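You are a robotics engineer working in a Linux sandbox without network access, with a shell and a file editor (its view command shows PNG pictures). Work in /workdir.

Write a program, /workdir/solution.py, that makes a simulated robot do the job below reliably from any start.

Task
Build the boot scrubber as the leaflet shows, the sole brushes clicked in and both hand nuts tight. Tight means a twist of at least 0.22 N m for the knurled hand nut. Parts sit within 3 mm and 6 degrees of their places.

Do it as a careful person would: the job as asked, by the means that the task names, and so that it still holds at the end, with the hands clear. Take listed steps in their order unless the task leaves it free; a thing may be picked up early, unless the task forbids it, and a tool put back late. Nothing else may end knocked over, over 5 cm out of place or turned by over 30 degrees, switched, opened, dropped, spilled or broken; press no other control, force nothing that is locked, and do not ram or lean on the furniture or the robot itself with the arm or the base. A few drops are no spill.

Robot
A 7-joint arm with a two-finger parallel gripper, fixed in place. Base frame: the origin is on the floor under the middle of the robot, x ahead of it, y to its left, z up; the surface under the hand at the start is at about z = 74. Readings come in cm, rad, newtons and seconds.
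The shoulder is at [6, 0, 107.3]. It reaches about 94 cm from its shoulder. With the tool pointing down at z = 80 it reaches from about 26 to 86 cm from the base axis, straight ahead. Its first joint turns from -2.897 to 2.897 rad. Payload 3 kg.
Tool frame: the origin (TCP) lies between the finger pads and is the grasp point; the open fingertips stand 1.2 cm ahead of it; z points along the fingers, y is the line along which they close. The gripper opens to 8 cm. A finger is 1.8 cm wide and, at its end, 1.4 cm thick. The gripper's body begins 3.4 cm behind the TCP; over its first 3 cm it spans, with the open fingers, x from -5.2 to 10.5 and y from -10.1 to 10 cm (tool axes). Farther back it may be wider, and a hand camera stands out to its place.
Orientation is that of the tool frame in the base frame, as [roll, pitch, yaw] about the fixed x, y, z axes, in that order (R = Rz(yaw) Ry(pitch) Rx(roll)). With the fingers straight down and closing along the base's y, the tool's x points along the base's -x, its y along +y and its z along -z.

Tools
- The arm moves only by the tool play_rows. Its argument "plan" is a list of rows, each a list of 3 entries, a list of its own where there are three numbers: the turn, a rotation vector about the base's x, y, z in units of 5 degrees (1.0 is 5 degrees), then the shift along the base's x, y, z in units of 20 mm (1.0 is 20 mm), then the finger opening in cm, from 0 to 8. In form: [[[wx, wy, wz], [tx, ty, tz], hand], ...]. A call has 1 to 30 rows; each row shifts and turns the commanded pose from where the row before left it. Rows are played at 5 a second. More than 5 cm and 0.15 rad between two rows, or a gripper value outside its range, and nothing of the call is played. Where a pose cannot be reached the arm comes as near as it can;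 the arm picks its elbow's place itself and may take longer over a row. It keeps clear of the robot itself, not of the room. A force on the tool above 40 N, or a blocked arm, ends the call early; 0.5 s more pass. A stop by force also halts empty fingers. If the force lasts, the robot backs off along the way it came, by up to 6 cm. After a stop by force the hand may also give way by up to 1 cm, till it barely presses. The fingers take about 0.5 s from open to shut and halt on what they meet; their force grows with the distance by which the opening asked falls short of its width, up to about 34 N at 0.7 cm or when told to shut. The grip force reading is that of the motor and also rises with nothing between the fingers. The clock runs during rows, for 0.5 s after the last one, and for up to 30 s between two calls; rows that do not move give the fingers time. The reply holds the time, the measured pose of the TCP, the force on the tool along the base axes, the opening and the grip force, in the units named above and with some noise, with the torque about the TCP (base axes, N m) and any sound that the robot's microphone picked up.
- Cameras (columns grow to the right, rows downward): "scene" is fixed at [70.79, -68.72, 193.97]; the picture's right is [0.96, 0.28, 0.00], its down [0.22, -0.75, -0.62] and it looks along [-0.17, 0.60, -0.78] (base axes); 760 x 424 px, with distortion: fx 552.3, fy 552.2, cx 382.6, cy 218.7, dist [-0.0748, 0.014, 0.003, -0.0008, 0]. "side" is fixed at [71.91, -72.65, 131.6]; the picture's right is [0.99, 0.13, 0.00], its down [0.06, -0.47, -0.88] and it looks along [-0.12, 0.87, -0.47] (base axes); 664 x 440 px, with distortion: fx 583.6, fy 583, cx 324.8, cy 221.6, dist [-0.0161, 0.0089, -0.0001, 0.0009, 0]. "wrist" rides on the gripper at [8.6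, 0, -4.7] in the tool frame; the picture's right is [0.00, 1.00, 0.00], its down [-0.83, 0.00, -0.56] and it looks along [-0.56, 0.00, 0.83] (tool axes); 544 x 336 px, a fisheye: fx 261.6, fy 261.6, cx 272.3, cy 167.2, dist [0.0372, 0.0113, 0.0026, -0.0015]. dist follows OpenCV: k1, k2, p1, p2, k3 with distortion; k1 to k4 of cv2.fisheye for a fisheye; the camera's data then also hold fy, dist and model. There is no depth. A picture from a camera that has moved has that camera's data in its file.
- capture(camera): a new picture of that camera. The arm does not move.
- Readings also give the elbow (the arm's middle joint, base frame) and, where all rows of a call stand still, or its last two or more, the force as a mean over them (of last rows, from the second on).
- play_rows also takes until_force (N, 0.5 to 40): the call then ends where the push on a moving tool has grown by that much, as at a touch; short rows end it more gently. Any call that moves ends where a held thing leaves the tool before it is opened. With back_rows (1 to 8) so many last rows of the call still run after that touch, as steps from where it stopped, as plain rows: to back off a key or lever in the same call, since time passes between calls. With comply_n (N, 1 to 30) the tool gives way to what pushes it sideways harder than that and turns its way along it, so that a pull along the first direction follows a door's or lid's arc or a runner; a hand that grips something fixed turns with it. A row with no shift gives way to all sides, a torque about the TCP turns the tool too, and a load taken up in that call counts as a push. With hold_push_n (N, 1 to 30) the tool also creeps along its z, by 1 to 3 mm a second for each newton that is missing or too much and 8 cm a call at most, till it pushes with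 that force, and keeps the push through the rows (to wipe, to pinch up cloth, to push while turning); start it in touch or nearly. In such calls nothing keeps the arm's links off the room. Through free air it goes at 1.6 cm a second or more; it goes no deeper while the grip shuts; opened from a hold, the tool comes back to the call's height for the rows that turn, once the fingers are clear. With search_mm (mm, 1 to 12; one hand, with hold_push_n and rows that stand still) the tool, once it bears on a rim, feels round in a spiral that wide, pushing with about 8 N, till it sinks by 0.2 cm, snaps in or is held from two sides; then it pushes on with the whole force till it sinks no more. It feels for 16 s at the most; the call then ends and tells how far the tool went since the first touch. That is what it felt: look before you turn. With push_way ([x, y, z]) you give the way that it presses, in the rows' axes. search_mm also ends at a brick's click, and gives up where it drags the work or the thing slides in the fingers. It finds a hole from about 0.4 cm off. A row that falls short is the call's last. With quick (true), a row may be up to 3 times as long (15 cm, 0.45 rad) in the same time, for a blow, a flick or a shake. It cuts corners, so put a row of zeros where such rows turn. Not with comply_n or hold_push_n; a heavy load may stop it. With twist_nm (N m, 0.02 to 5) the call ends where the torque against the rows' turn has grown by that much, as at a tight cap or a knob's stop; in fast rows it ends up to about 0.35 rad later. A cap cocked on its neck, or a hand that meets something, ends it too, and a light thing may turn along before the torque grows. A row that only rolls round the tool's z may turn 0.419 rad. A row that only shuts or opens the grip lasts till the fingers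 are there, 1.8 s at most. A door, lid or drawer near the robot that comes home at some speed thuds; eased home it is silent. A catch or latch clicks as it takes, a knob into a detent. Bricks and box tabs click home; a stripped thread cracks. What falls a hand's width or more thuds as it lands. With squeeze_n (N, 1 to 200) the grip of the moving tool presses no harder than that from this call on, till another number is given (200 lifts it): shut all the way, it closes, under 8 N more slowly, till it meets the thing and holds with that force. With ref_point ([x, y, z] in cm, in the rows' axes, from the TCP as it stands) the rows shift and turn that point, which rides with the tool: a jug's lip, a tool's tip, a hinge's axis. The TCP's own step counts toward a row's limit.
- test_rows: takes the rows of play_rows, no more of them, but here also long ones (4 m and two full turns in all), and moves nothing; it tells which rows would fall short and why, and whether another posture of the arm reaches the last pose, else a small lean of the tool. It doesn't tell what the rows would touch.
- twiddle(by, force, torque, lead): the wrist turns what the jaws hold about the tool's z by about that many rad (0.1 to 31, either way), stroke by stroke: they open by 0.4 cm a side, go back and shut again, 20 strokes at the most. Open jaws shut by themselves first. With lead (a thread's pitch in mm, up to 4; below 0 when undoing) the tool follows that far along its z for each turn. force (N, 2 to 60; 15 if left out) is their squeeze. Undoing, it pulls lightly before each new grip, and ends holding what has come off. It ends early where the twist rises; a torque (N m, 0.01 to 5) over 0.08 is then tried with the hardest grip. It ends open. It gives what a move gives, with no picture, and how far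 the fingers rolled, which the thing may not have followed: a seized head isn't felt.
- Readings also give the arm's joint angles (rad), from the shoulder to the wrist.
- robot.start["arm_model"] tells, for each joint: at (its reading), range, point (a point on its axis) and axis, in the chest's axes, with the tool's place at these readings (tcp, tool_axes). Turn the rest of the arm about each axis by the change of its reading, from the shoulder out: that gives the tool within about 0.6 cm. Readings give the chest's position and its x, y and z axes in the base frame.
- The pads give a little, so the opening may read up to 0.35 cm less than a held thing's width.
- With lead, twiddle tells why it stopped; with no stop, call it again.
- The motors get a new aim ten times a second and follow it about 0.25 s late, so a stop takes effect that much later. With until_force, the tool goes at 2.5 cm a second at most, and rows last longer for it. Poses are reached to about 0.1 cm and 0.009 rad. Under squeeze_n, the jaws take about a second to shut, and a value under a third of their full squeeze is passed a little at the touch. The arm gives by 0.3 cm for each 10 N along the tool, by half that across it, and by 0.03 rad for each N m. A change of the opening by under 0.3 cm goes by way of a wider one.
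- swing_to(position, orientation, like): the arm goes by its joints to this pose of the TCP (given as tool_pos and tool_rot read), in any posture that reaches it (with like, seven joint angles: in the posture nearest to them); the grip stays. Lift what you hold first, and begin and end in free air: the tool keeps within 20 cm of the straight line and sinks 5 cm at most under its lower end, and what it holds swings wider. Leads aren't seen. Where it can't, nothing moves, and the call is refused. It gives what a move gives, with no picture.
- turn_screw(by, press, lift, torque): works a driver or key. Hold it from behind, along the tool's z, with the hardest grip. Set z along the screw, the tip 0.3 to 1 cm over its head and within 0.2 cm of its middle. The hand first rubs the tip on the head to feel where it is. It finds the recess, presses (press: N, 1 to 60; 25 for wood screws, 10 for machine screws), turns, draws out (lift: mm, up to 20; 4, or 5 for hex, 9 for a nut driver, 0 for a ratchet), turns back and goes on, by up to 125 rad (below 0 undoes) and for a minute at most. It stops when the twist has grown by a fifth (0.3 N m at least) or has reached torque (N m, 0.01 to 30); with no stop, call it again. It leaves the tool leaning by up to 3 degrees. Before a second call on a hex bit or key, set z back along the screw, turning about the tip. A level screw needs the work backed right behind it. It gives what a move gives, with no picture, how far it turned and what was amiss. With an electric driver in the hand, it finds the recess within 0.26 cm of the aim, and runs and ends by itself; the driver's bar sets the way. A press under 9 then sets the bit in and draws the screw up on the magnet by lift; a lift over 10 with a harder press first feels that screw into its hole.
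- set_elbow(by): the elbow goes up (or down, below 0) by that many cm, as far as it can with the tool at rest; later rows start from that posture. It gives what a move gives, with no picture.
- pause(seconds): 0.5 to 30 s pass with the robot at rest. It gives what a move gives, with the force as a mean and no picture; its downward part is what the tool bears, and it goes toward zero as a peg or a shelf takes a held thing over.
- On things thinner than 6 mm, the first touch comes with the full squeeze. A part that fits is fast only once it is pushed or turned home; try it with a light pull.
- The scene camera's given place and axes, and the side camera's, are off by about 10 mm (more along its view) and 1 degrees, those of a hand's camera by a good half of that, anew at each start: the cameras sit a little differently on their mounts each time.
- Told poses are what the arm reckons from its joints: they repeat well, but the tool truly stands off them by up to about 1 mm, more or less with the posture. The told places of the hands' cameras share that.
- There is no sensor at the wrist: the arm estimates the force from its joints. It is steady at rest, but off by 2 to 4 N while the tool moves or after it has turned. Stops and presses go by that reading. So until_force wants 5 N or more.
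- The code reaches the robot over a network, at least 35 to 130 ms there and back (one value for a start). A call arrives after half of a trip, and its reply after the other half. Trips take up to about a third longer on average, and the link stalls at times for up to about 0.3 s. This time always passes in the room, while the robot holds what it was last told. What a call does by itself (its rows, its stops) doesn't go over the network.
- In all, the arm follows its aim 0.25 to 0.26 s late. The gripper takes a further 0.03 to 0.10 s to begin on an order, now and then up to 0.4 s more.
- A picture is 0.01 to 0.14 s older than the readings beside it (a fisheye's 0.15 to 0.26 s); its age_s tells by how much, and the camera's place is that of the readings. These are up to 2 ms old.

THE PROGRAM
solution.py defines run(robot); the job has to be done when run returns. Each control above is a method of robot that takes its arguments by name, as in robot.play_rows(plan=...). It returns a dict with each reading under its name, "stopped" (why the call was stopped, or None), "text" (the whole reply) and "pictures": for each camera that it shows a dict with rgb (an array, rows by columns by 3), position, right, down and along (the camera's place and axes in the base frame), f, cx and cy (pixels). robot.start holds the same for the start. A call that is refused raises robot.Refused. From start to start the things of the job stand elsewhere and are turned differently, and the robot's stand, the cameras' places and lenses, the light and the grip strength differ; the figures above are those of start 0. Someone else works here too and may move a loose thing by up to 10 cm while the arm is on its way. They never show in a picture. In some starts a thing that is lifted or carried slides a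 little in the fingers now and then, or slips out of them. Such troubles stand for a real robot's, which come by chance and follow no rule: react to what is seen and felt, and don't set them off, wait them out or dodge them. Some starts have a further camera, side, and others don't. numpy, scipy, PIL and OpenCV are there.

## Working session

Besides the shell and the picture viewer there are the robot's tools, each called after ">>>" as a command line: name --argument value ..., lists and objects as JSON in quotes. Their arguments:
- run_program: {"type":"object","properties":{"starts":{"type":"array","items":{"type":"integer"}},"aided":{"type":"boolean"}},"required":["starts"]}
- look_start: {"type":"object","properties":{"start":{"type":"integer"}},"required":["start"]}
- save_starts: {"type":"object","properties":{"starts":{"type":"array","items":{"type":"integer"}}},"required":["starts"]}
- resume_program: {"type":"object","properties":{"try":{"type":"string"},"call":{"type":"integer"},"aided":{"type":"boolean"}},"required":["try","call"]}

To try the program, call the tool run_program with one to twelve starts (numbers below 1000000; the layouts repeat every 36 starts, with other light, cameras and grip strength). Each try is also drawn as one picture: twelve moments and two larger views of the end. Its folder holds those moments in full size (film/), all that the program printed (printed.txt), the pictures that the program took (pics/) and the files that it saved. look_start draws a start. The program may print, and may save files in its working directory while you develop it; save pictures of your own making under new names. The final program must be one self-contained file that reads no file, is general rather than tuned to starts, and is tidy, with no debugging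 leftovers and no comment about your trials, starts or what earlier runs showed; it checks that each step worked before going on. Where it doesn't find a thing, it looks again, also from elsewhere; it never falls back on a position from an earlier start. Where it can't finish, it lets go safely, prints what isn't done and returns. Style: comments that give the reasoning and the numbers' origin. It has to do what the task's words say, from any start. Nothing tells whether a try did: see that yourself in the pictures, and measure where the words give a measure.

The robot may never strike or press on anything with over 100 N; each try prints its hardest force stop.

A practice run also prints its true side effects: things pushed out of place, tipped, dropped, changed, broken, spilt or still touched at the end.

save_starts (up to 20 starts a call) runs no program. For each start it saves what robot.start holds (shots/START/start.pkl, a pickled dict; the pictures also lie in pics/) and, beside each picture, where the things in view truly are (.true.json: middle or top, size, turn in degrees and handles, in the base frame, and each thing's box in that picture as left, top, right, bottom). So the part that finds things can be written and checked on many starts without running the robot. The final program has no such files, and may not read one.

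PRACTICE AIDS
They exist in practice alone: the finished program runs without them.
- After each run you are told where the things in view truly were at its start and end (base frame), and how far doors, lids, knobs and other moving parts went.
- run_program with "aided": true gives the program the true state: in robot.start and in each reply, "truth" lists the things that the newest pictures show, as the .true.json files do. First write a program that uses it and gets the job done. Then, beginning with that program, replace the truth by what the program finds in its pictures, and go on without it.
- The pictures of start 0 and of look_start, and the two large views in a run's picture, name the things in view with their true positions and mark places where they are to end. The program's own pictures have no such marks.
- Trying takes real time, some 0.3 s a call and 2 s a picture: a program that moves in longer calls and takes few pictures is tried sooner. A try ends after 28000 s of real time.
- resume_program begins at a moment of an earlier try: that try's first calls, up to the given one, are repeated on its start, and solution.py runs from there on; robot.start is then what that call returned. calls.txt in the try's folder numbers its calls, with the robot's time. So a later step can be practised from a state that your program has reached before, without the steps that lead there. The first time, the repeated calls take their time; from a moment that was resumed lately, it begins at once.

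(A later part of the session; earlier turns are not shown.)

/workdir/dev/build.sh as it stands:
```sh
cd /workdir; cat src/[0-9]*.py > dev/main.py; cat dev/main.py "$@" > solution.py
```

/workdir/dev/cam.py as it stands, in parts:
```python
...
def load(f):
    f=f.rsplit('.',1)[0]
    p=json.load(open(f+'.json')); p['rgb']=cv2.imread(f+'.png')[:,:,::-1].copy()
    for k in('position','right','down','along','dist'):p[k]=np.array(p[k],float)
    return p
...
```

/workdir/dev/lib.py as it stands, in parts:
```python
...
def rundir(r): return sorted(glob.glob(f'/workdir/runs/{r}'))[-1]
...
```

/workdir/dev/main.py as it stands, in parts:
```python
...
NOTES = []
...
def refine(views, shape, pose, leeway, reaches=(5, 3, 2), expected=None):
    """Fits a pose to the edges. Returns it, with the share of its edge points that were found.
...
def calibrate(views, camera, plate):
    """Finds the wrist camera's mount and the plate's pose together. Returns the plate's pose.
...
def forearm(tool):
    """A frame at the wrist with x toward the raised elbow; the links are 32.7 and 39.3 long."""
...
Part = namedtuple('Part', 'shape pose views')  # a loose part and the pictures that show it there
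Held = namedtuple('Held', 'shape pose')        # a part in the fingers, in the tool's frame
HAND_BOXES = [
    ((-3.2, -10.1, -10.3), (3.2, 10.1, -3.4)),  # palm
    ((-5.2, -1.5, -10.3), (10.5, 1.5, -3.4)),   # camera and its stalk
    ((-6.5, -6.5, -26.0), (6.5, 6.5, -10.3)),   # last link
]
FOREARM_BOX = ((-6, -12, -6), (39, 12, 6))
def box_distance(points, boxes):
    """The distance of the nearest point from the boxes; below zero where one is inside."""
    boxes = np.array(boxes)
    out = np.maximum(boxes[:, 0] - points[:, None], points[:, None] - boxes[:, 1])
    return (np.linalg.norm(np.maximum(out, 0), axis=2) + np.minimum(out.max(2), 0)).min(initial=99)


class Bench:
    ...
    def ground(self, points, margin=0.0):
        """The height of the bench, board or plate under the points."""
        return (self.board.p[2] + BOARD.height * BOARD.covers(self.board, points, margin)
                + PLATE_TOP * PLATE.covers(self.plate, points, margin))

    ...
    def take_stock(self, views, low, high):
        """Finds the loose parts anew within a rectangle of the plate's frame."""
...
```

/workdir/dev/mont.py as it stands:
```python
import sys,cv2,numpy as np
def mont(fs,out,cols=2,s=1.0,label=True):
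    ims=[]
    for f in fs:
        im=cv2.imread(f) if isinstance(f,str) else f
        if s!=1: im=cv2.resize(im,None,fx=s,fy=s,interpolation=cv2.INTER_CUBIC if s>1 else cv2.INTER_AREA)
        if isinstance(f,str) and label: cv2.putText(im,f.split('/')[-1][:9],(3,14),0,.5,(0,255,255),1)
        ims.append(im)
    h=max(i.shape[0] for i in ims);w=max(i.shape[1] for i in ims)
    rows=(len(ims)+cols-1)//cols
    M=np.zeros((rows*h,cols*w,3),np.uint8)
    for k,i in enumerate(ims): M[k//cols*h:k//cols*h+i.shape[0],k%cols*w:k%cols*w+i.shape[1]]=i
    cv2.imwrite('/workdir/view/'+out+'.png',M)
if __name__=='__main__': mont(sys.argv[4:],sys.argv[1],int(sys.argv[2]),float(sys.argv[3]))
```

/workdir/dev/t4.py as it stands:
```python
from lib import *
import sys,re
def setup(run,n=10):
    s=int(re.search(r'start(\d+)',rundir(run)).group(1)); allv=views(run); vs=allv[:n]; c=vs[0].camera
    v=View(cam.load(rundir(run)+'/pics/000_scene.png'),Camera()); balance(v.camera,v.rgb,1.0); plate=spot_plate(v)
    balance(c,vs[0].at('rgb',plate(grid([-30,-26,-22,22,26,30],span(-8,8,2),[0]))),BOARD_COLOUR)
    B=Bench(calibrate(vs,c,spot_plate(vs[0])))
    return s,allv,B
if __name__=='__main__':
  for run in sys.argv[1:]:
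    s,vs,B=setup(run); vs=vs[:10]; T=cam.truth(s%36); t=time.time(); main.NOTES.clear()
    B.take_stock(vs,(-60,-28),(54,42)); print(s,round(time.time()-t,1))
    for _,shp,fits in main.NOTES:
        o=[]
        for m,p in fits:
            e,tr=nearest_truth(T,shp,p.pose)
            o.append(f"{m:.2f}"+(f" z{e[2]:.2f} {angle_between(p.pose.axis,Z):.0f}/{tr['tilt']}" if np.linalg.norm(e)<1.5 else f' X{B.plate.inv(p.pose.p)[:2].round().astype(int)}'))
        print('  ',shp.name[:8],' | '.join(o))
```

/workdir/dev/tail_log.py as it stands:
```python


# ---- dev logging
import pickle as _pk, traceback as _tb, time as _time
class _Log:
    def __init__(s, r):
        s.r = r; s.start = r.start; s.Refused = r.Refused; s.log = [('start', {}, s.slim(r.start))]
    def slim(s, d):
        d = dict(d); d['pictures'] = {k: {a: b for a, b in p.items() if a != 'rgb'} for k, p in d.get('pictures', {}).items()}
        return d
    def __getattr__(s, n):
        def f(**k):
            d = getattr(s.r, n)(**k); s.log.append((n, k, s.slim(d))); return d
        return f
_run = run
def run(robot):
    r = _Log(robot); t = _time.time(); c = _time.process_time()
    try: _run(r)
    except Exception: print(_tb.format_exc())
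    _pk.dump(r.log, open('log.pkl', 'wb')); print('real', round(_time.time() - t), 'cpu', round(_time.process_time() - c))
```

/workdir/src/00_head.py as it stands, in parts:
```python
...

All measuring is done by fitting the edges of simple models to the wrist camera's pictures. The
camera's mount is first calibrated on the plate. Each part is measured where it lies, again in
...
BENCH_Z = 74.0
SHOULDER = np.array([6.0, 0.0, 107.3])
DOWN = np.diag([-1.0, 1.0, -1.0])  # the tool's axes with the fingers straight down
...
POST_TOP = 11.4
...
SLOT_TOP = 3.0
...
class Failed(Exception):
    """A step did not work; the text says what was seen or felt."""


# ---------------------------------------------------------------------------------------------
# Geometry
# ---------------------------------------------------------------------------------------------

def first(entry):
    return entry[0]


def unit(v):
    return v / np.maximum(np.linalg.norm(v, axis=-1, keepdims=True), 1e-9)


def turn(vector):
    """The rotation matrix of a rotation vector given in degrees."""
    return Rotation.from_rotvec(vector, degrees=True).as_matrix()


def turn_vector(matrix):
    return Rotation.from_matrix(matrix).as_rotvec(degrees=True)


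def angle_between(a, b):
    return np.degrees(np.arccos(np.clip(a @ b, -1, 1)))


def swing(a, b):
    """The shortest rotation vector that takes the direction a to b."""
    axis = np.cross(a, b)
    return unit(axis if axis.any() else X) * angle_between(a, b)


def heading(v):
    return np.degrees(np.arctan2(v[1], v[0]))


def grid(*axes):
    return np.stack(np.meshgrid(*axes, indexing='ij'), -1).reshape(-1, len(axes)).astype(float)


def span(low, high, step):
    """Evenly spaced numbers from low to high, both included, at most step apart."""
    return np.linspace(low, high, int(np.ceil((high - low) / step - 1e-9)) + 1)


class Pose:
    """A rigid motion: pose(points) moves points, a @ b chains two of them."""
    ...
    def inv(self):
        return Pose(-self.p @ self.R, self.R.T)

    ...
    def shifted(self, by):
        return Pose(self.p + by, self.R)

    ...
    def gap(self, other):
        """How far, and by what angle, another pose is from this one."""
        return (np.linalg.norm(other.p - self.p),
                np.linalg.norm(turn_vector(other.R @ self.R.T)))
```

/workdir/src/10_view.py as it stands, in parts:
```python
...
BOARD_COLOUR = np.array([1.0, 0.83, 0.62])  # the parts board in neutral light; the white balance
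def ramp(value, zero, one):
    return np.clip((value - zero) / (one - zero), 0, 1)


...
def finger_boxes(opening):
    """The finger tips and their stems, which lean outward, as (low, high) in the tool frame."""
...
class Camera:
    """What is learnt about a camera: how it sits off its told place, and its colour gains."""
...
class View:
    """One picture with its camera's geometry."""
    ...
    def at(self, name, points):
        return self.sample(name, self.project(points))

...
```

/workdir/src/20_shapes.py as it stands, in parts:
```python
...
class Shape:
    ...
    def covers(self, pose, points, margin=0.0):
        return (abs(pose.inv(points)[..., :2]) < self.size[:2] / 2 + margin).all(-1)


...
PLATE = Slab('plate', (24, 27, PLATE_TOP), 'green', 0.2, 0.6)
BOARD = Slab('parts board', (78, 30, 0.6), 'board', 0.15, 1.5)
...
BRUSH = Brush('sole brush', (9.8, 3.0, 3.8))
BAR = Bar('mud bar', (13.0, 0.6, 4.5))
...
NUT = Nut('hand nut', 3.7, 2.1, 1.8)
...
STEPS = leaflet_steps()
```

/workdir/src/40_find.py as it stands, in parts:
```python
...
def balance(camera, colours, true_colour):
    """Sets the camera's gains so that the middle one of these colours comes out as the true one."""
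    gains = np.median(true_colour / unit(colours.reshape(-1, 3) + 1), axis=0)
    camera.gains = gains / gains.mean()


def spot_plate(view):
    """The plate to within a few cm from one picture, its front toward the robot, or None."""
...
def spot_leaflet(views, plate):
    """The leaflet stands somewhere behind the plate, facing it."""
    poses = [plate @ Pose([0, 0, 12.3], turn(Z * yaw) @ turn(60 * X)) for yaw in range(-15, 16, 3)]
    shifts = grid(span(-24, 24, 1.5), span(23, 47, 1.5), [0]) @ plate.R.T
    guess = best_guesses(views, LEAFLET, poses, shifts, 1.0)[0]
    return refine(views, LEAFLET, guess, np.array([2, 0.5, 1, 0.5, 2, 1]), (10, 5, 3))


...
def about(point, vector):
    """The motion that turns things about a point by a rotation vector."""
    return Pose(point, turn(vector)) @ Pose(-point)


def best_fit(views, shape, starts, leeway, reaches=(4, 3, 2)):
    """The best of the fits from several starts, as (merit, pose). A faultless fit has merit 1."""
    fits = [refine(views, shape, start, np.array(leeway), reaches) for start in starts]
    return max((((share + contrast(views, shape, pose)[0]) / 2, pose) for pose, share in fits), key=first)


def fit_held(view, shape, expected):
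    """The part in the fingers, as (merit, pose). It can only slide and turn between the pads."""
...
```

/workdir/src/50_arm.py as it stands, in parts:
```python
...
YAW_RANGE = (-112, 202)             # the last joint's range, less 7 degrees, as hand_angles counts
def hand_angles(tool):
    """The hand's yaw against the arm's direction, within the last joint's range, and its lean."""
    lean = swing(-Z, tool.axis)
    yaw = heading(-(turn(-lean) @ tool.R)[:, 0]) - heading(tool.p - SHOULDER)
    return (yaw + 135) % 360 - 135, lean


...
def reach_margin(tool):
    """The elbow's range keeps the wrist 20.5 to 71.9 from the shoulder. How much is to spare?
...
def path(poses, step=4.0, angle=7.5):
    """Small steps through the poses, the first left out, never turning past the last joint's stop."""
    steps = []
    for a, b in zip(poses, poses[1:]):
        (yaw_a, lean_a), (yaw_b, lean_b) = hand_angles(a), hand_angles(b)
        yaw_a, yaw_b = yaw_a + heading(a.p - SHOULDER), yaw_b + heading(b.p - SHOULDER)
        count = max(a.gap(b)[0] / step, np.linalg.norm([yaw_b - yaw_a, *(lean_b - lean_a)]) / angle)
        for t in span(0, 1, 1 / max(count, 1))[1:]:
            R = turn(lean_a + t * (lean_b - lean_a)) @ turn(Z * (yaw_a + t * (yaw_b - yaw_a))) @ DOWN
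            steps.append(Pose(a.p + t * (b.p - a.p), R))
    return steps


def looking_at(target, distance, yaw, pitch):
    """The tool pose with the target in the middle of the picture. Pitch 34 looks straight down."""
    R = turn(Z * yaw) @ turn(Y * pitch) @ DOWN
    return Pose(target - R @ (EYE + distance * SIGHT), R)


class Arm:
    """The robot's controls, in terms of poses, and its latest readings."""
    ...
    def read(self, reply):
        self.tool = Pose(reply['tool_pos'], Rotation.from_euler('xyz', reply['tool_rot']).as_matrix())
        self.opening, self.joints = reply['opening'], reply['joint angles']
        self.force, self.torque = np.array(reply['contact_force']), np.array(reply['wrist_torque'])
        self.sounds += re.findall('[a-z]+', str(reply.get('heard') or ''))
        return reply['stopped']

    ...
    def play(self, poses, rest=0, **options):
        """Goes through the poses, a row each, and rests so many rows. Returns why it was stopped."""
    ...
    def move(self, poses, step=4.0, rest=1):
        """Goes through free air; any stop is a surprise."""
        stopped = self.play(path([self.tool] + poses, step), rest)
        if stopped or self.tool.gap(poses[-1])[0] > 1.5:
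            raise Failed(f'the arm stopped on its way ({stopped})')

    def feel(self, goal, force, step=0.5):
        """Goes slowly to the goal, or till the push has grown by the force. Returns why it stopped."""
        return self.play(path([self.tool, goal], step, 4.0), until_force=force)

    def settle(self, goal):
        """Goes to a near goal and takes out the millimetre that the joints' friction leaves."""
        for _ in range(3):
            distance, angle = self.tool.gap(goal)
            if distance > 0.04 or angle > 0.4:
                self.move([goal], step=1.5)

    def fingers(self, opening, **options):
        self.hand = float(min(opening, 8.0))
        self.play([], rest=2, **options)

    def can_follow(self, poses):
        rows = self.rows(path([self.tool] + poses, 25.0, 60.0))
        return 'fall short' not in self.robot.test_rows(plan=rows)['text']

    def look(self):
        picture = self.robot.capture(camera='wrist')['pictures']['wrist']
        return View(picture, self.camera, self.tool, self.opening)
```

```bash
cd /workdir; cat > src/70_job.py <<'EOF'
# ---------------------------------------------------------------------------------------------
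# The job
# ---------------------------------------------------------------------------------------------

# Views as (x, y in the plate's frame, distance, yaw, pitch). Every spot of the bench is in two or
# three of them; those of the plate are turned far apart for the calibration.
OVERVIEW = (0, 9, 40, 0, 14)
SURVEY = [(0, 0, 32, 150, 22), (0, 0, 32, 80, 10), (-33, -6, 28, 50, 22), (-33, 16, 28, 20, 22),
          (4, 18, 28, 0, 15), (4, -12, 26, 0, 25), (0, 0, 32, -80, 10), (33, -6, 28, -50, 22),
          (30, 19, 29, -30, 15)]
WHOLE_BENCH = (-62, -28), (54, 44)
HOVER = 6.0       # the last look before a grip is taken from this far back along the fingers
PLAY = 1.6        # the fingers open this much wider than the part that they come down on
RELEASE = 0.6     # and this much to let go, which still fits between two seated brushes
THREAD_LEAD = 0.2


class Job:
    def __init__(self, robot):
        self.robot, self.arm = robot, Arm(robot)
        self.bench, self.held = None, None

    # --- Getting about

    def route(self, goal):
        """The lowest way to the goal that leaves 2 cm to everything, or None."""
        start, obstacles = self.arm.tool, self.bench.obstacles()
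        opening = max(self.arm.opening, self.arm.hand)

        def free(poses, gap):
            return all(reach_margin(pose) > -0.5 and self.bench.room(pose, opening, obstacles, self.held) > gap
                       for pose in path(poses, 2.5))

        over_plate = Pose(self.bench.plate.p, turn(Z * heading(self.bench.plate.R[:, 1])) @ DOWN)
        for via, height in itertools.product(([], [over_plate]), (8, 12, 16, 20, 24, 29, 34)):
            high = [pose.shifted(max(BENCH_Z + height - pose.p[2], 0) * Z) for pose in [start, *via, goal]]
            if (free(high, 2.0) and free([start, high[0]], 0.1) and free([high[-1], goal], 0.1)
                    and self.arm.can_follow(high + [goal])):
                return high + [goal]
        return None

    def go_to_any(self, goals):
        """Goes to the first of the poses that can be got to, and returns its index."""
        for index, goal in enumerate(goals[:12]):
            way = self.route(goal)
            if way:
                self.arm.move(way, rest=2)
                return index
        raise Failed('there is no way for the hand to get there')

    def rise(self, by):
        self.arm.move([self.arm.tool.shifted(by * Z)], step=1.5, rest=0)

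    # --- Looking

    def view_of(self, x, y, distance, yaw, pitch):
        plate = self.bench.plate
        goals = [looking_at(plate((x, y, 0)), distance + back, heading(plate.R[:, 1]) + yaw, pitch + more)
                 for back in (0, 8) for more in (0, -8, 8, -16, 16, -24, 24)]
        self.go_to_any([goal for goal in goals if reach_margin(goal) > 1])
        return self.arm.look()

    def views_of(self, places):
        views, self.arm.hand = [], 8.0
        for place in places:
            try:
                views.append(self.view_of(*place))
            except Failed as why:
                print(f'A view is left out: {why}.')
        return views

    def glimpses(self):
        """Pictures in which to seek the plate: the fixed cameras', then the hand's from high up."""
        pictures = self.robot.start['pictures']
        yield from (pictures[name] for name in ('scene', 'side') if name in pictures)
        for direction in (0, 45, -45):
            towards = turn(Z * direction)
            self.arm.move([Pose(SHOULDER + towards @ (42, 0, 5), towards @ turn(20 * Y) @ DOWN)], rest=2)
            yield from (self.robot.capture(camera=name)['pictures'][name] for name in ('wrist', 'scene'))

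    def survey(self):
        """Finds the plate, the camera's mount, the leaflet and the loose parts."""
        self.rise(max(BENCH_Z + 30 - self.arm.tool.p[2], 0))  # above the leaflet's top
        for picture in self.glimpses():
            view = View(picture, Camera())
            balance(view.camera, view.rgb, 1.0)  # the room is mostly grey
            plate = spot_plate(view)
            if plate:
                break
        else:
            raise Failed('the plate is nowhere to be seen')
        self.bench = Bench(plate)
        view = self.view_of(*OVERVIEW)
        flanks = plate(grid((-30, -26, -22, 22, 26, 30), span(-8, 8, 2), [0]))
        balance(view.camera, view.at('rgb', flanks), BOARD_COLOUR)
        self.bench = Bench(spot_plate(view) or plate)
        self.bench.leaflet = spot_leaflet([view], self.bench.plate)
        views = [view] + self.views_of(SURVEY)
        self.bench = bench = Bench(calibrate(views, view.camera, self.bench.plate))
        bench.board = refine(views, BOARD, bench.board, np.array([3, 3, 0.01, 0.02, 0.02, 3]), (12, 6, 3))[0]
        bench.leaflet = spot_leaflet(views, bench.plate)
        bench.take_stock(views, *WHOLE_BENCH)
        note('survey', bench.plate, bench.board, bench.leaflet, view.camera.mount, view.camera.gains)

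    def look_around(self, point):
        """Takes stock anew as far round a point as a part may have been moved, and a little more."""
        x, y, _ = self.bench.plate.inv(point)
        yaw = heading(point - SHOULDER) - heading(self.bench.plate.R[:, 1])
        views = self.views_of([(x, y, 28, yaw + side, 10) for side in (-50, 50)])
        self.bench.take_stock(views, (x - 17, y - 17), (x + 17, y + 17))

    def track_plate(self, view):
        """The plate is loose, so it is measured again in each picture by which a part is put on it."""
        plate, share = refine([view], PLATE, self.bench.plate, np.array([0.3, 0.3, 0.02, 0.01, 0.01, 1]), (8, 4, 2))
        note('plate', share, self.bench.plate.inv @ plate)
        if share < 0.25:
            raise Failed('the plate is not where it was')
        self.bench.plate = plate

    # --- Picking up and putting down

    def grips_on(self, part):
        """The grips that have room and are in reach, as (cost, tool, grip), the best first."""
        shape, obstacles, options = part.shape, self.bench.obstacles(without=part), []
        for grip in sorted(shape.grips, key=lambda grip: grip.cost):
            if len(options) > 12 and grip.cost > min(options, key=first)[0]:
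                break
            for spin in shape.spins:
                tool = part.pose @ Pose(R=turn(Z * spin)) @ grip.pose
                way = [tool.shifted(by) for by in (0 * Z, -3 * tool.axis, -HOVER * tool.axis, 3 * Z, 8 * Z, 14 * Z)]
                reach = min(map(reach_margin, way))
                if reach < 0.1:
                    continue
                room = min(self.bench.room(pose, shape.width + PLAY, obstacles) for pose in way)
                if room > 0.2:
                    turning = abs(hand_angles(tool)[0] - hand_angles(self.arm.tool)[0])
                    cost = (grip.cost + 3 * ramp(room, 1.2, 0.2) + ramp(reach, 1.5, 0) + turning / 400
                            + angle_between(tool.axis, -Z) / 100)
                    options.append((cost, tool, grip))
        return sorted(options, key=first)

    def look_closely(self, part):
        """Measures the part again from just above, or finds that it has been moved."""
        view, shape = self.arm.look(), part.shape
        self.bench.loose.remove(part)
        merit, pose = best_fit([view], shape, [part.pose], (0.5, 0.5, 0.04, 0.3, 0.3, 5), (9, 5, 3))
        note('close', shape, merit, part.pose, pose)
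        if merit < shape.least_merit or pose.gap(part.pose)[0] > 0.5:
            raise Failed('it is not where it was seen')
        tilt = 0.3 + angle_between(pose.axis, Z) / 5
        views = [view] + part.views
        part = Part(shape, refine(views, shape, pose, np.array([0.1, 0.1, 0.06, tilt, tilt, 2]), (4, 2))[0], views)
        self.bench.loose.append(part)
        return part

    def fetch(self, shape):
        arm, bench = self.arm, self.bench
        if not any(part.shape is shape for part in bench.loose):
            bench.take_stock(self.views_of(SURVEY[1:]), *WHOLE_BENCH)
        parts = [part for part in bench.loose if part.shape is shape]
        options = sorted(((cost, tool, part) for part in parts for cost, tool, _ in self.grips_on(part)), key=first)
        if not options:
            raise Failed('the fingers cannot get at one' if parts else 'none is to be seen')
        arm.hand = shape.width + PLAY
        part = options[self.go_to_any([tool.shifted(-HOVER * tool.axis) for _, tool, _ in options])][2]
        part = self.look_closely(part)
        options = sorted(self.grips_on(part), key=lambda option: option[0] + option[1].gap(arm.tool)[1] / 10)
        if not options:
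            raise Failed('the fingers cannot get at it')
        cost, tool, grip = options[0]
        if tool.gap(arm.tool)[1] > 12:
            self.go_to_any([tool.shifted(-HOVER * tool.axis)])
        note('grip', shape, cost, part.pose, tool)
        stopped = arm.feel([tool.shifted(-4 * tool.axis), tool], 8)
        if arm.tool.gap(tool)[0] > 0.4:
            raise Failed(f'the fingers did not get down beside it ({stopped})')
        arm.fingers(0)
        if abs(arm.opening - shape.width) > 0.45:
            raise Failed(f'the fingers closed to {arm.opening:.1f} cm')
        bench.loose.remove(part)
        self.held = Held(shape, grip.pose.inv)
        self.rise(5)

    def put_down(self):
        """Stands the part on a free spot of the board, where it can be gripped from straight above."""
        arm, bench, (shape, in_hand) = self.arm, self.bench, self.held
        obstacles, options = bench.obstacles(), []
        spots = bench.board(grid(span(-33, 33, 2), span(-9, 9, 2), [BOARD.height]))
        spots = spots[~PLATE.covers(bench.plate, spots, shape.high[0] + 2)]
        gaps = np.linalg.norm(spots[:, None, :2] - obstacles[::3, :2], axis=2).min(1) - shape.high[0]
        awkward = np.maximum(abs(np.linalg.norm((spots - SHOULDER)[:, :2], axis=1) - 55) - 20, 0)
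        costs = 4 * ramp(gaps, 4, 0) + awkward + np.linalg.norm(spots - arm.tool.p, axis=1) / 50
        for index, spin in itertools.product(np.argsort(costs)[:8], range(0, 360, 30)):
            pose = Pose(spots[index], turn(Z * spin))
            tool = pose @ in_hand.inv
            way = [tool.shifted(rise * Z) for rise in (0.3, 4, 9)]
            if all(reach_margin(p) > 1 and bench.room(p, shape.width + PLAY, obstacles, self.held) > 0.5 for p in way):
                options.append((costs[index] + tool.gap(arm.tool)[1] / 200, tool, pose))
        options.sort(key=first)
        _, tool, pose = options[self.go_to_any([tool.shifted(3 * Z) for _, tool, _ in options])]
        arm.feel([tool.shifted(-0.5 * Z)], 6)
        self.let_go(PLAY)
        bench.loose.append(Part(shape, pose, []))
        self.rise(6)

    def let_go(self, wider=RELEASE):
        self.arm.fingers(max(self.arm.opening, self.held.shape.width) + wider)
        self.held = None

    # --- Putting parts in their places

    def stop_height(self, tool, obstacles):
        """How far above the pose the hand has to stop, as when the post's top nears the palm."""
        for rise in np.arange(10, -0.1, -0.25):
            if self.bench.room(tool.shifted(rise * Z), self.held.shape.width + RELEASE, obstacles) < 0.15:
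                return rise + 0.25
        return 0.0

    def carry_over(self, seat):
        """Brings the part over its seat and measures both there. Returns the tool pose that seats it."""
        arm, bench, (shape, in_hand) = self.arm, self.bench, self.held
        obstacles, options = bench.obstacles(), []
        above = (POST_TOP + 4.5 - seat.p[2]) * Z
        for spin in shape.spins:
            turned = seat @ Pose(R=turn(Z * spin))
            tool = bench.plate @ turned @ in_hand.inv
            yaw = hand_angles(tool)[0]
            if min(reach_margin(tool), reach_margin(tool.shifted(above))) > 1 and (shape is not NUT or yaw > 20):
                cost = abs(yaw - hand_angles(arm.tool)[0]) / 200 + self.stop_height(tool, obstacles)
                options.append((cost, tool.shifted(above), turned))
        options.sort(key=first)
        turned = options[self.go_to_any([goal for _, goal, _ in options])][2]
        view = arm.look()
        self.track_plate(view)
        merit, pose = fit_held(view, shape, view.tool @ in_hand)
        note('held', shape, merit, in_hand, view.tool.inv @ pose)
        if merit > 0.3:
            self.held = Held(shape, view.tool.inv @ pose)
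        return bench.plate @ turned @ self.held.pose.inv

    def lower(self, tool, start, end, force=6):
        """Lines up `start` above the pose and feels down to `end` above it. Returns the height left."""
        arm = self.arm
        arm.move([Pose((*tool.p[:2], max(arm.tool.p[2] - 2, tool.p[2] + start)), tool.R), tool.shifted(start * Z)], 2.0)
        arm.settle(tool.shifted(start * Z))
        stopped = arm.feel([tool.shifted(end * Z)], force, step=0.4)
        note('lower', end, bool(stopped), arm.tool.p - tool.p, arm.force)
        return arm.tool.p[2] - tool.p[2]

    def fit_brush(self, seat, tool):
        """Lays the brush into its pocket and then presses it home with the shut fingertips.

        Pressing it in while it is held would do, but opening the loaded fingers can spring it out.
        """
        arm = self.arm
        stop = max(self.stop_height(tool, self.bench.obstacles()), 0.25)
        if stop > 0.6:
            raise Regrip('it is held too slanted to pass between its neighbours')
        if self.lower(tool, 1.6, stop) > stop + 0.25:
            raise Failed("it came down on the pocket's rim")
        arm.sounds.clear()
        self.let_go()
        upright = turn(swing(tool.axis, -Z)) @ tool.R
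        top = Pose((self.bench.plate @ seat)((0, 0, BRUSH.height + 1.2)), upright)
        arm.move([arm.tool.shifted(4 * Z)], step=1.5, rest=0)
        arm.hand = 1.0
        for along in (0, 2.5, -2.5):
            spot = top.shifted(along * self.bench.plate.R[:, 0])
            arm.move([spot.shifted(1.2 * Z)], rest=2)
            arm.feel([spot.shifted(-0.6 * Z)], 14, step=0.25)
            note('press', list(arm.sounds), arm.tool.p - spot.p, arm.force)
            arm.move([spot.shifted(1.2 * Z)], step=0.6, rest=0)
            if arm.sounds[-1:] == ['snap']:
                return
        raise Failed('it did not click in')

    def thread_on(self, seat, tool):
        """Takes a sleeve or ring as far down the post as the palm allows; it slides the rest."""
        stop = self.stop_height(tool, self.bench.obstacles())
        tip = POST_TOP - seat.p[2]
        if self.lower(tool, tip + 0.7, stop + 0.25) > tip - 0.9:
            raise Failed("it came down on the post's top")
        self.let_go(PLAY)

    def fit_bar(self, seat, tool):
        if self.lower(tool, SLOT_TOP, -0.4, 8) > 0.15:
            raise Failed('it did not go down into the slots')
        self.let_go(PLAY)

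    def screw_on(self, seat, tool):
        """Starts the nut on its thread, runs it down stroke by stroke and tightens it."""
        arm, post = self.arm, self.bench.plate @ seat
        tip = POST_TOP - seat.p[2]
        height = self.lower(tool, tip + 0.7, tip - 0.7)
        start = arm.tool
        stopped = arm.play([(about(post.p, -angle * Z) @ start).shifted(-THREAD_LEAD * angle / 360 * Z)
                            for angle in range(8, 121, 8)])
        note('started', height, stopped, arm.force, arm.torque)
        self.let_go(PLAY)
        height = tip - 0.25
        for _ in range(12):
            grip = post((0, 0, max(height, 0) + 1.8))
            turned, twist = self.stroke(grip, 300, 23)
            height -= THREAD_LEAD * turned / 360
            if turned < 290 or twist > 0.2:
                if self.stroke(post((0, 0, max(height, 0) + 1.8)), 70, 4, readings=4)[1] > 0.3:
                    arm.fingers(NUT.width + PLAY, squeeze_n=200)
                    return
        raise Failed('it does not get tight')

    def stroke(self, grip, angle, pace, readings=1):
        """Grips the nut with the wrist wound back and turns it clockwise, by `pace` degrees a row.

        Returns the angle turned and the twist that the nut then holds against the fingers.
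        """
        arm = self.arm
        arm.roll(grip, YAW_RANGE[1] - 12, 23)
        arm.fingers(0, squeeze_n=18)
        if abs(arm.opening - NUT.width) > 0.45:
            raise Failed('the nut is not on its post')
        yaw, width = hand_angles(arm.tool)[0], arm.opening
        stopped = arm.roll(grip, yaw - angle, pace, THREAD_LEAD, twist_nm=0.4)
        turned, loaded = yaw - hand_angles(arm.tool)[0], arm.twist(readings)
        force = arm.force
        arm.fingers(NUT.width + PLAY)
        twist = loaded - arm.twist(readings)
        note('stroke', width, turned, twist, bool(stopped), force - arm.force)
        return turned, twist

    def check(self, shape, seat):
        arm = self.arm
        self.arm.move([Pose((*arm.tool.p[:2], max(arm.tool.p[2] + 3, self.bench.plate.p[2] + POST_TOP + 4)), arm.tool.R)], 2.5, rest=2)
        view = arm.look()
        note('check', shape, self.bench.plate @ seat)

    def fit_one(self, shape, seat):
        fit = {BRUSH: self.fit_brush, BAR: self.fit_bar, NUT: self.screw_on}.get(shape, self.thread_on)
        for _ in range(3):
            try:
                if not self.held:
                    self.fetch(shape)
                tool = self.carry_over(seat)
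                if shape is NUT and angle_between(tool.axis, -Z) > 12:
                    raise Regrip('it is held too slanted to be turned')
                fit(seat, tool)
                self.check(shape, seat)
                self.bench.fitted.append((shape, seat))
                return
            except Regrip as why:
                print(f'The {shape.name} is gripped anew: {why}.')
                self.put_down()
            except Failed as why:
                print(f'Trouble with the {shape.name}: {why}.')
                self.recover()
        raise Failed(f'the {shape.name} could not be fitted')

    def recover(self):
        arm = self.arm
        if self.held and abs(arm.opening - self.held.shape.width) > 0.45:
            self.held = None
        if not self.held and arm.hand < arm.opening:
            arm.fingers(arm.opening + RELEASE)
        place = arm.tool.p
        self.rise(max(self.bench.plate.p[2] + POST_TOP + 5 - place[2], 0))
        if not self.held:
            self.look_around(place)


def run(robot):
    job = Job(robot)
    try:
        job.survey()
        for shape, seat in STEPS:
            job.fit_one(shape, seat)
        print('The boot scrubber is built.')
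    except (Failed, robot.Refused) as why:
        print(f'Stopped: {why}.')
EOF
python3 - <<'EOF'
s=open('/workdir/src/50_arm.py').read()
s=s.replace('''    def feel(self, goal, force, step=0.5):
        """Goes slowly to the goal, or till the push has grown by the force. Returns why it stopped."""
        return self.play(path([self.tool, goal], step, 4.0), until_force=force)''','''    def feel(self, poses, force, step=0.5):
        """Goes slowly through the poses till the push has grown by the force. Returns why it stopped."""
        return self.play(path([self.tool] + poses, step, 4.0), until_force=force)

    def roll(self, place, yaw, pace, lead=0.0, **options):
        """Sets the hand upright at the place and rolls it to a yaw, sinking by `lead` for each turn."""
        start = hand_angles(self.tool)[0]

        def pose(angle):
            return Pose(place + lead * (angle - start) / 360 * Z, turn(Z * (angle + heading(place - SHOULDER))) @ DOWN)

        angles = np.linspace(start, yaw, int(abs(yaw - start) / pace) + 2)[1:]
        return self.play(path([self.tool, pose(start)]) + [pose(angle) for angle in angles], 1, **options)

    def twist(self, readings):
        """The torque about the vertical, as a mean of so many readings."""
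        values = [self.torque[2]]
        while len(values) < readings:
            self.read(self.robot.pause(seconds=0.5))
            values.append(self.torque[2])
        return np.mean(values)''')
s=s.replace("""        for _ in range(3):
            distance, angle""","""        for _ in range(2):
            distance, angle""")
s=s.replace("""        for t in span(0, 1, 1 / max(count, 1))[1:]:""","""        for t in np.linspace(0, 1, int(np.ceil(count - 1e-6)) + 1)[1:]:""")
s=s.replace("""        return 'fall short' not in self.robot.test_rows(plan=rows)['text']""","""        return not rows or 'fall short' not in self.robot.test_rows(plan=rows)['text']""")
open('/workdir/src/50_arm.py','w').write(s)
s=open('/workdir/src/00_head.py').read()
s=s.replace('''seen or felt."""
''','''seen or felt."""


class Regrip(Failed):
    """The part is safe in the fingers, but can't be fitted as it is held."""
''')
open('/workdir/src/00_head.py','w').write(s)
s=open('/workdir/src/40_find.py').read()
s=s.replace("(10, 5, 3))\n","(10, 5, 3))[0]\n",1)
open('/workdir/src/40_find.py','w').write(s)
s=open('/workdir/dev/tail_log.py').read()
s=s.replace("def run(robot):\n    r = _Log(robot)","""def _plain(x):
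    if isinstance(x, Pose): return {'p': x.p, 'R': x.R}
    if isinstance(x, Shape): return x.name
    if isinstance(x, View): return None
    if isinstance(x, (list, tuple)): return [_plain(y) for y in x]
    return x
def note(*a): NOTES.append((len(_R.log), _plain(a)))
def run(robot):
    global _R
    _R = r = _Log(robot)""").replace("_pk.dump(r.log, open('log.pkl', 'wb'));","_pk.dump(r.log, open('log.pkl', 'wb')); _pk.dump(NOTES, open('notes.pkl', 'wb'));")
open('/workdir/dev/tail_log.py','w').write(s)
EOF
cat > dev/fake.py <<'EOF'
# kinematic dry run: survey pictures of a real run, then vision stubbed
from t4 import *
class Fake:
    Refused=RuntimeError
    def __init__(s): s.T=Pose([45,10,104],DOWN); s.o=8; s.t=0; s.n=0; s.job=None
    def rep(s): return dict(tool_pos=s.T.p,tool_rot=Rotation.from_matrix(s.T.R).as_euler('xyz'),opening=s.o,**{'joint angles':[0]*7},contact_force=[0,0,0],wrist_torque=[0,0,.5*(s.o<4)],stopped=None,heard='snap')
    def pause(s,seconds): return s.rep()
    def test_rows(s,plan): assert len(plan)<=30; return dict(text='ok')
    def capture(s,camera): return dict(pictures=dict(wrist=s.pic))
    def play_rows(s,plan,**k):
        assert 1<=len(plan)<=30; s.t+=.2*len(plan)+.6; s.n+=1
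        for w,t,h in plan:
            w=np.array(w)*5; assert np.linalg.norm(t)*2<=5 and np.linalg.norm(w)<=(24 if np.hypot(*w[:2])<1e-6 else 8.59),(w,t)
            s.T=Pose(s.T.p+np.array(t)*2,turn(w)@s.T.R); s.o=max(h,s.w)
        return s.rep()
if __name__=='__main__':
  for run in sys.argv[1:]:
    s,vs,B=setup(run); B.leaflet=spot_leaflet(vs[:10],B.plate); B.take_stock(vs[:10],*WHOLE_BENCH)
    print('leaflet first view',B.plate.inv(spot_leaflet(vs[:1],B.plate).p),B.plate.inv(B.leaflet.p))
    R=Fake(); R.pic=vs[0].picture; J=Job(R); J.bench=B; J.look_closely=lambda p:p; J.track_plate=lambda v:None; main.fit_held=lambda v,s,e:(1,e)
    for shp,seat in STEPS:
        R.w=shp.width; main.NOTES.clear(); t=time.time()
        try: J.fit_one(shp,seat)
        except Failed as e: print(e); B.fitted.append((shp,seat))
        print(s,shp.name,round(R.t),round(time.time()-t,1),[(round(n[2],1),round(angle_between(n[4].axis,-Z)),round(hand_angles(n[4])[0])) for n in main.NOTES if n[0]=='grip'],[n[1] for n in main.NOTES if n[0]=='lower'])
EOF
sh dev/build.sh dev/tail_log.py; cd dev; python3 fake.py 011_start{9,23}
```

```text
leaflet first view [-6.33 33.41 12.67] [-6.44 33.33 12.76]
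9 sole brush 25 0.8 [(0.0, 1, 19)] [0.25]
9 sole brush 48 0.8 [(0.0, 0, 120)] [0.25]
The sole brush is gripped anew: it is held too slanted to pass between its neighbours.
9 sole brush 94 1.8 [(1.6, 18, 151), (0.0, 0, -107)] [0.25]
Trouble with the sole brush: the fingers cannot get at one.
Trouble with the sole brush: the fingers cannot get at one.
Trouble with the sole brush: the fingers cannot get at one.
the sole brush could not be fitted
9 sole brush 116 0.7 [] []
9 spacer sleeve 135 4.1 [(1.0, 10, 58)] [5.75]
9 spacer sleeve 154 3.7 [(1.1, 10, 48)] [6.0]
9 red ring 172 1.9 [(0.0, 0, 50)] [3.75]
9 red ring 191 1.7 [(0.0, 0, 40)] [3.75]
9 blue ring 211 2.2 [(0.0, 0, 37)] [1.25]
9 blue ring 230 2.1 [(0.1, 9, 38)] [1.25]
9 yellow ring 248 2.2 [(0.1, 6, 38)] [0.25]
9 yellow ring 266 2.1 [(0.1, 8, 39)] [0.25]
9 hand nut 308 2.6 [(0.0, 0, -28)] [0.7000000000000004]
9 hand nut 347 2.7 [(0.6, 10, 100)] [0.7000000000000004]
9 mud bar 366 0.5 [(0.0, 0, 138)] [-0.4]
leaflet first view [-0.03 32.71 12.29] [-0.31 32.43 12.69]
23 sole brush 23 1.2 [(0.0, 0, -65)] [0.25]
23 sole brush 46 1.1 [(0.5, 0, -91)] [0.25]
23 sole brush 71 0.9 [(0.0, 0, -72)] [0.25]
Trouble with the sole brush: the fingers cannot get at one.
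Trouble with the sole brush: the fingers cannot get at one.
Trouble with the sole brush: the fingers cannot get at one.
the sole brush could not be fitted
23 sole brush 94 2.1 [] []
23 spacer sleeve 112 2.2 [(0.0, 0, 38)] [6.0]
23 spacer sleeve 130 2.1 [(1.3, 0, 49)] [6.0]
23 red ring 149 1.6 [(0.0, 0, 45)] [3.75]
23 red ring 169 2.0 [(0.6, 7, 121)] [3.75]
23 blue ring 187 1.8 [(0.0, 0, 121)] [1.25]
23 blue ring 208 1.7 [(0.0, 0, 116)] [1.25]
23 yellow ring 227 1.7 [(0.0, 0, 116)] [0.25]
23 yellow ring 244 1.7 [(0.1, 7, 112)] [0.25]
23 hand nut 283 1.5 [(0.0, 0, 99)] [0.7000000000000004]
23 hand nut 321 1.4 [(0.4, 0, 115)] [0.7000000000000004]
23 mud bar 340 0.3 [(0.0, 0, 128)] [-0.4]
```

```bash
cd /workdir/dev; cat > t7.py <<'EOF'
from fake import *
def parts_room(B,tool,opening,obstacles):
    near=tool.inv(obstacles); fingers=finger_boxes(opening)
    corners=tool(np.concatenate([grid(*zip(*box)) for box in fingers[::3]+HAND_BOXES])); above=corners[:,2]-B.ground(corners,.3)
    return np.array([box_distance(near,fingers)]+[box_distance(near,[b]) for b in HAND_BOXES]+[4*above[:16].min(),above[16:].min(),box_distance(forearm(tool).inv(obstacles),[FOREARM_BOX])])
for run in sys.argv[1:]:
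    s,vs,B=setup(run); B.leaflet=spot_leaflet(vs[:10],B.plate); B.take_stock(vs[:10],*WHOLE_BENCH)
    p=max([p for p in B.loose if p.shape is BRUSH],key=lambda p:np.linalg.norm(p.pose.p-SHOULDER)); B.loose=[q for q in B.loose if q.shape is not BRUSH]
    O=B.obstacles(p); out=[]
    for g in BRUSH.grips:
        for spin in(0,180):
            tool=p.pose@Pose(R=turn(Z*spin))@g.pose; r=reach_margin(tool); r2=reach_margin(tool.shifted(-6*tool.axis))
            if r>-1: out.append((g.cost,spin,g.pose.p,turn_vector(g.pose.R@DOWN).round(),round(r,1),round(r2,1),round(hand_angles(tool)[0]),parts_room(B,tool,4.6,O)))
    print(s,p.pose.p,len(out))
    for o in sorted(out,key=first)[:8]: print(*o)
EOF
python3 t7.py 011_start{9,23}
```

```text
9 [95.27  6.19 73.99] 4
6.5 0 [-3.    0.    2.38] [-14. -20.   2.] -0.5 2.9 42 [14.77 12.21  4.91 10.22 -2.01  1.38  5.7 ]
8.5 0 [-3.    0.    2.62] [-26. -10.   2.] -0.6 2.8 42 [15.34 12.97  5.72 11.43 -3.19  0.11  3.41]
9.0 0 [-1.5   0.    2.62] [-26. -20.   5.] -0.3 3.9 44 [16.25 13.37  6.38 10.99 -1.14 -0.52  3.26]
9.5 0 [-3.    0.    2.62] [-26. -20.   5.] 0.8 5.0 45 [14.79 11.93  4.97  9.7  -3.54 -0.52  4.27]
23 [88.37 26.39 73.95] 57
6.5 0 [0.   0.   2.62] [-26.   0.   0.] 0.5 4.1 96 [ 8.85  6.26  6.66  7.64 -0.26  0.67  2.59]
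6.5 180 [0.   0.   2.62] [26.  0.  0.] 0.5 4.1 -84 [ 8.85  6.26  2.4   7.64 -0.26  0.67  2.59]
7.0 0 [-1.5   0.    2.62] [-26.   0.   0.] 0.3 3.9 97 [10.33  6.48  7.77  8.65 -0.25  0.68  3.14]
7.0 180 [-1.5   0.    2.62] [26.  0.  0.] 0.7 4.3 -85 [ 7.37  5.03  0.95  6.23 -0.26  0.67  2.31]
7.0 0 [0.   0.   2.62] [-26.  10.  -2.] 0.6 4.3 94 [ 8.32  5.87  6.16  5.68 -0.75  0.13  2.02]
7.0 180 [0.   0.   2.62] [26. 10.  2.] 0.1 3.4 -82 [ 9.19  6.44  3.51  9.48 -0.74  0.14  3.61]
7.0 0 [1.5  0.   2.62] [-26.   0.   0.] 0.7 4.3 95 [ 7.37  5.03  5.67  6.23 -0.26  0.67  2.31]
7.0 180 [1.5  0.   2.62] [26.  0.  0.] 0.3 3.9 -83 [10.33  6.48  3.89  8.65 -0.25  0.68  3.14]
```

```bash
cd /workdir/dev; cat > t8.py <<'EOF'
from lib import *
import sys
def wind(tool,k):
    joint=tool.p-20.7*tool.axis; z=tool.axis; perp=lambda v:v-(v@z)*z
    s=unit(joint-SHOULDER); F=forearm(tool); f=-turn(F.R[:,1]*12)@F.R[:,0]
    u=unit(perp(k*f+(1-k)*s)); l=tool.R.T@u
    return (np.degrees(np.arctan2(-l[1],-l[0]))+135)%360-135
for r in sys.argv[1:]:
  for n,k,d in pickle.load(open(rundir(r)+'/log.pkl','rb')):
    if n=='play_rows':
        T=Pose(d['tool_pos'],Rotation.from_euler('xyz',d['tool_rot']).as_matrix()); q=np.degrees(d['joint angles'])
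        if abs(q[4])>14: print(q.round(),round(angle_between(T.axis,-Z)),(np.array([hand_angles(T)[0]]+[wind(T,k) for k in(0,.5,.7,1)])+q[6]).round())
EOF
python3 t8.py 011_start{9,27,12}
```

```text
[ 55.   7. -27. 125.  15.  54.  54.] 10 [-12. -11.  -6.  -4.  -1.]
[ 19.  43. -29.  77.  17.  78. -16.] 14 [ -9.  -9. -10. -10. -10.]
[ 23.  55. -23.  57.  20.  71. -12.] 1 [-8. -8. -8. -8. -8.]
[ 16. -12.  10. 148.  17.  43.  93.] 10 [-15. -13.  -7.  -4.   1.]
[ 25. -18.  -2. 156. -35.  33. -99.] 22 [31. 25. 13.  6. -8.]
[ -4. -15. -18. 150. -21.  45. -86.] 10 [18. 15. 10.  7.  2.]
[   3.  -23.  -25.  162.  -38.   21. -138.] 22 [29. 26. 22. 19.  8.]
```

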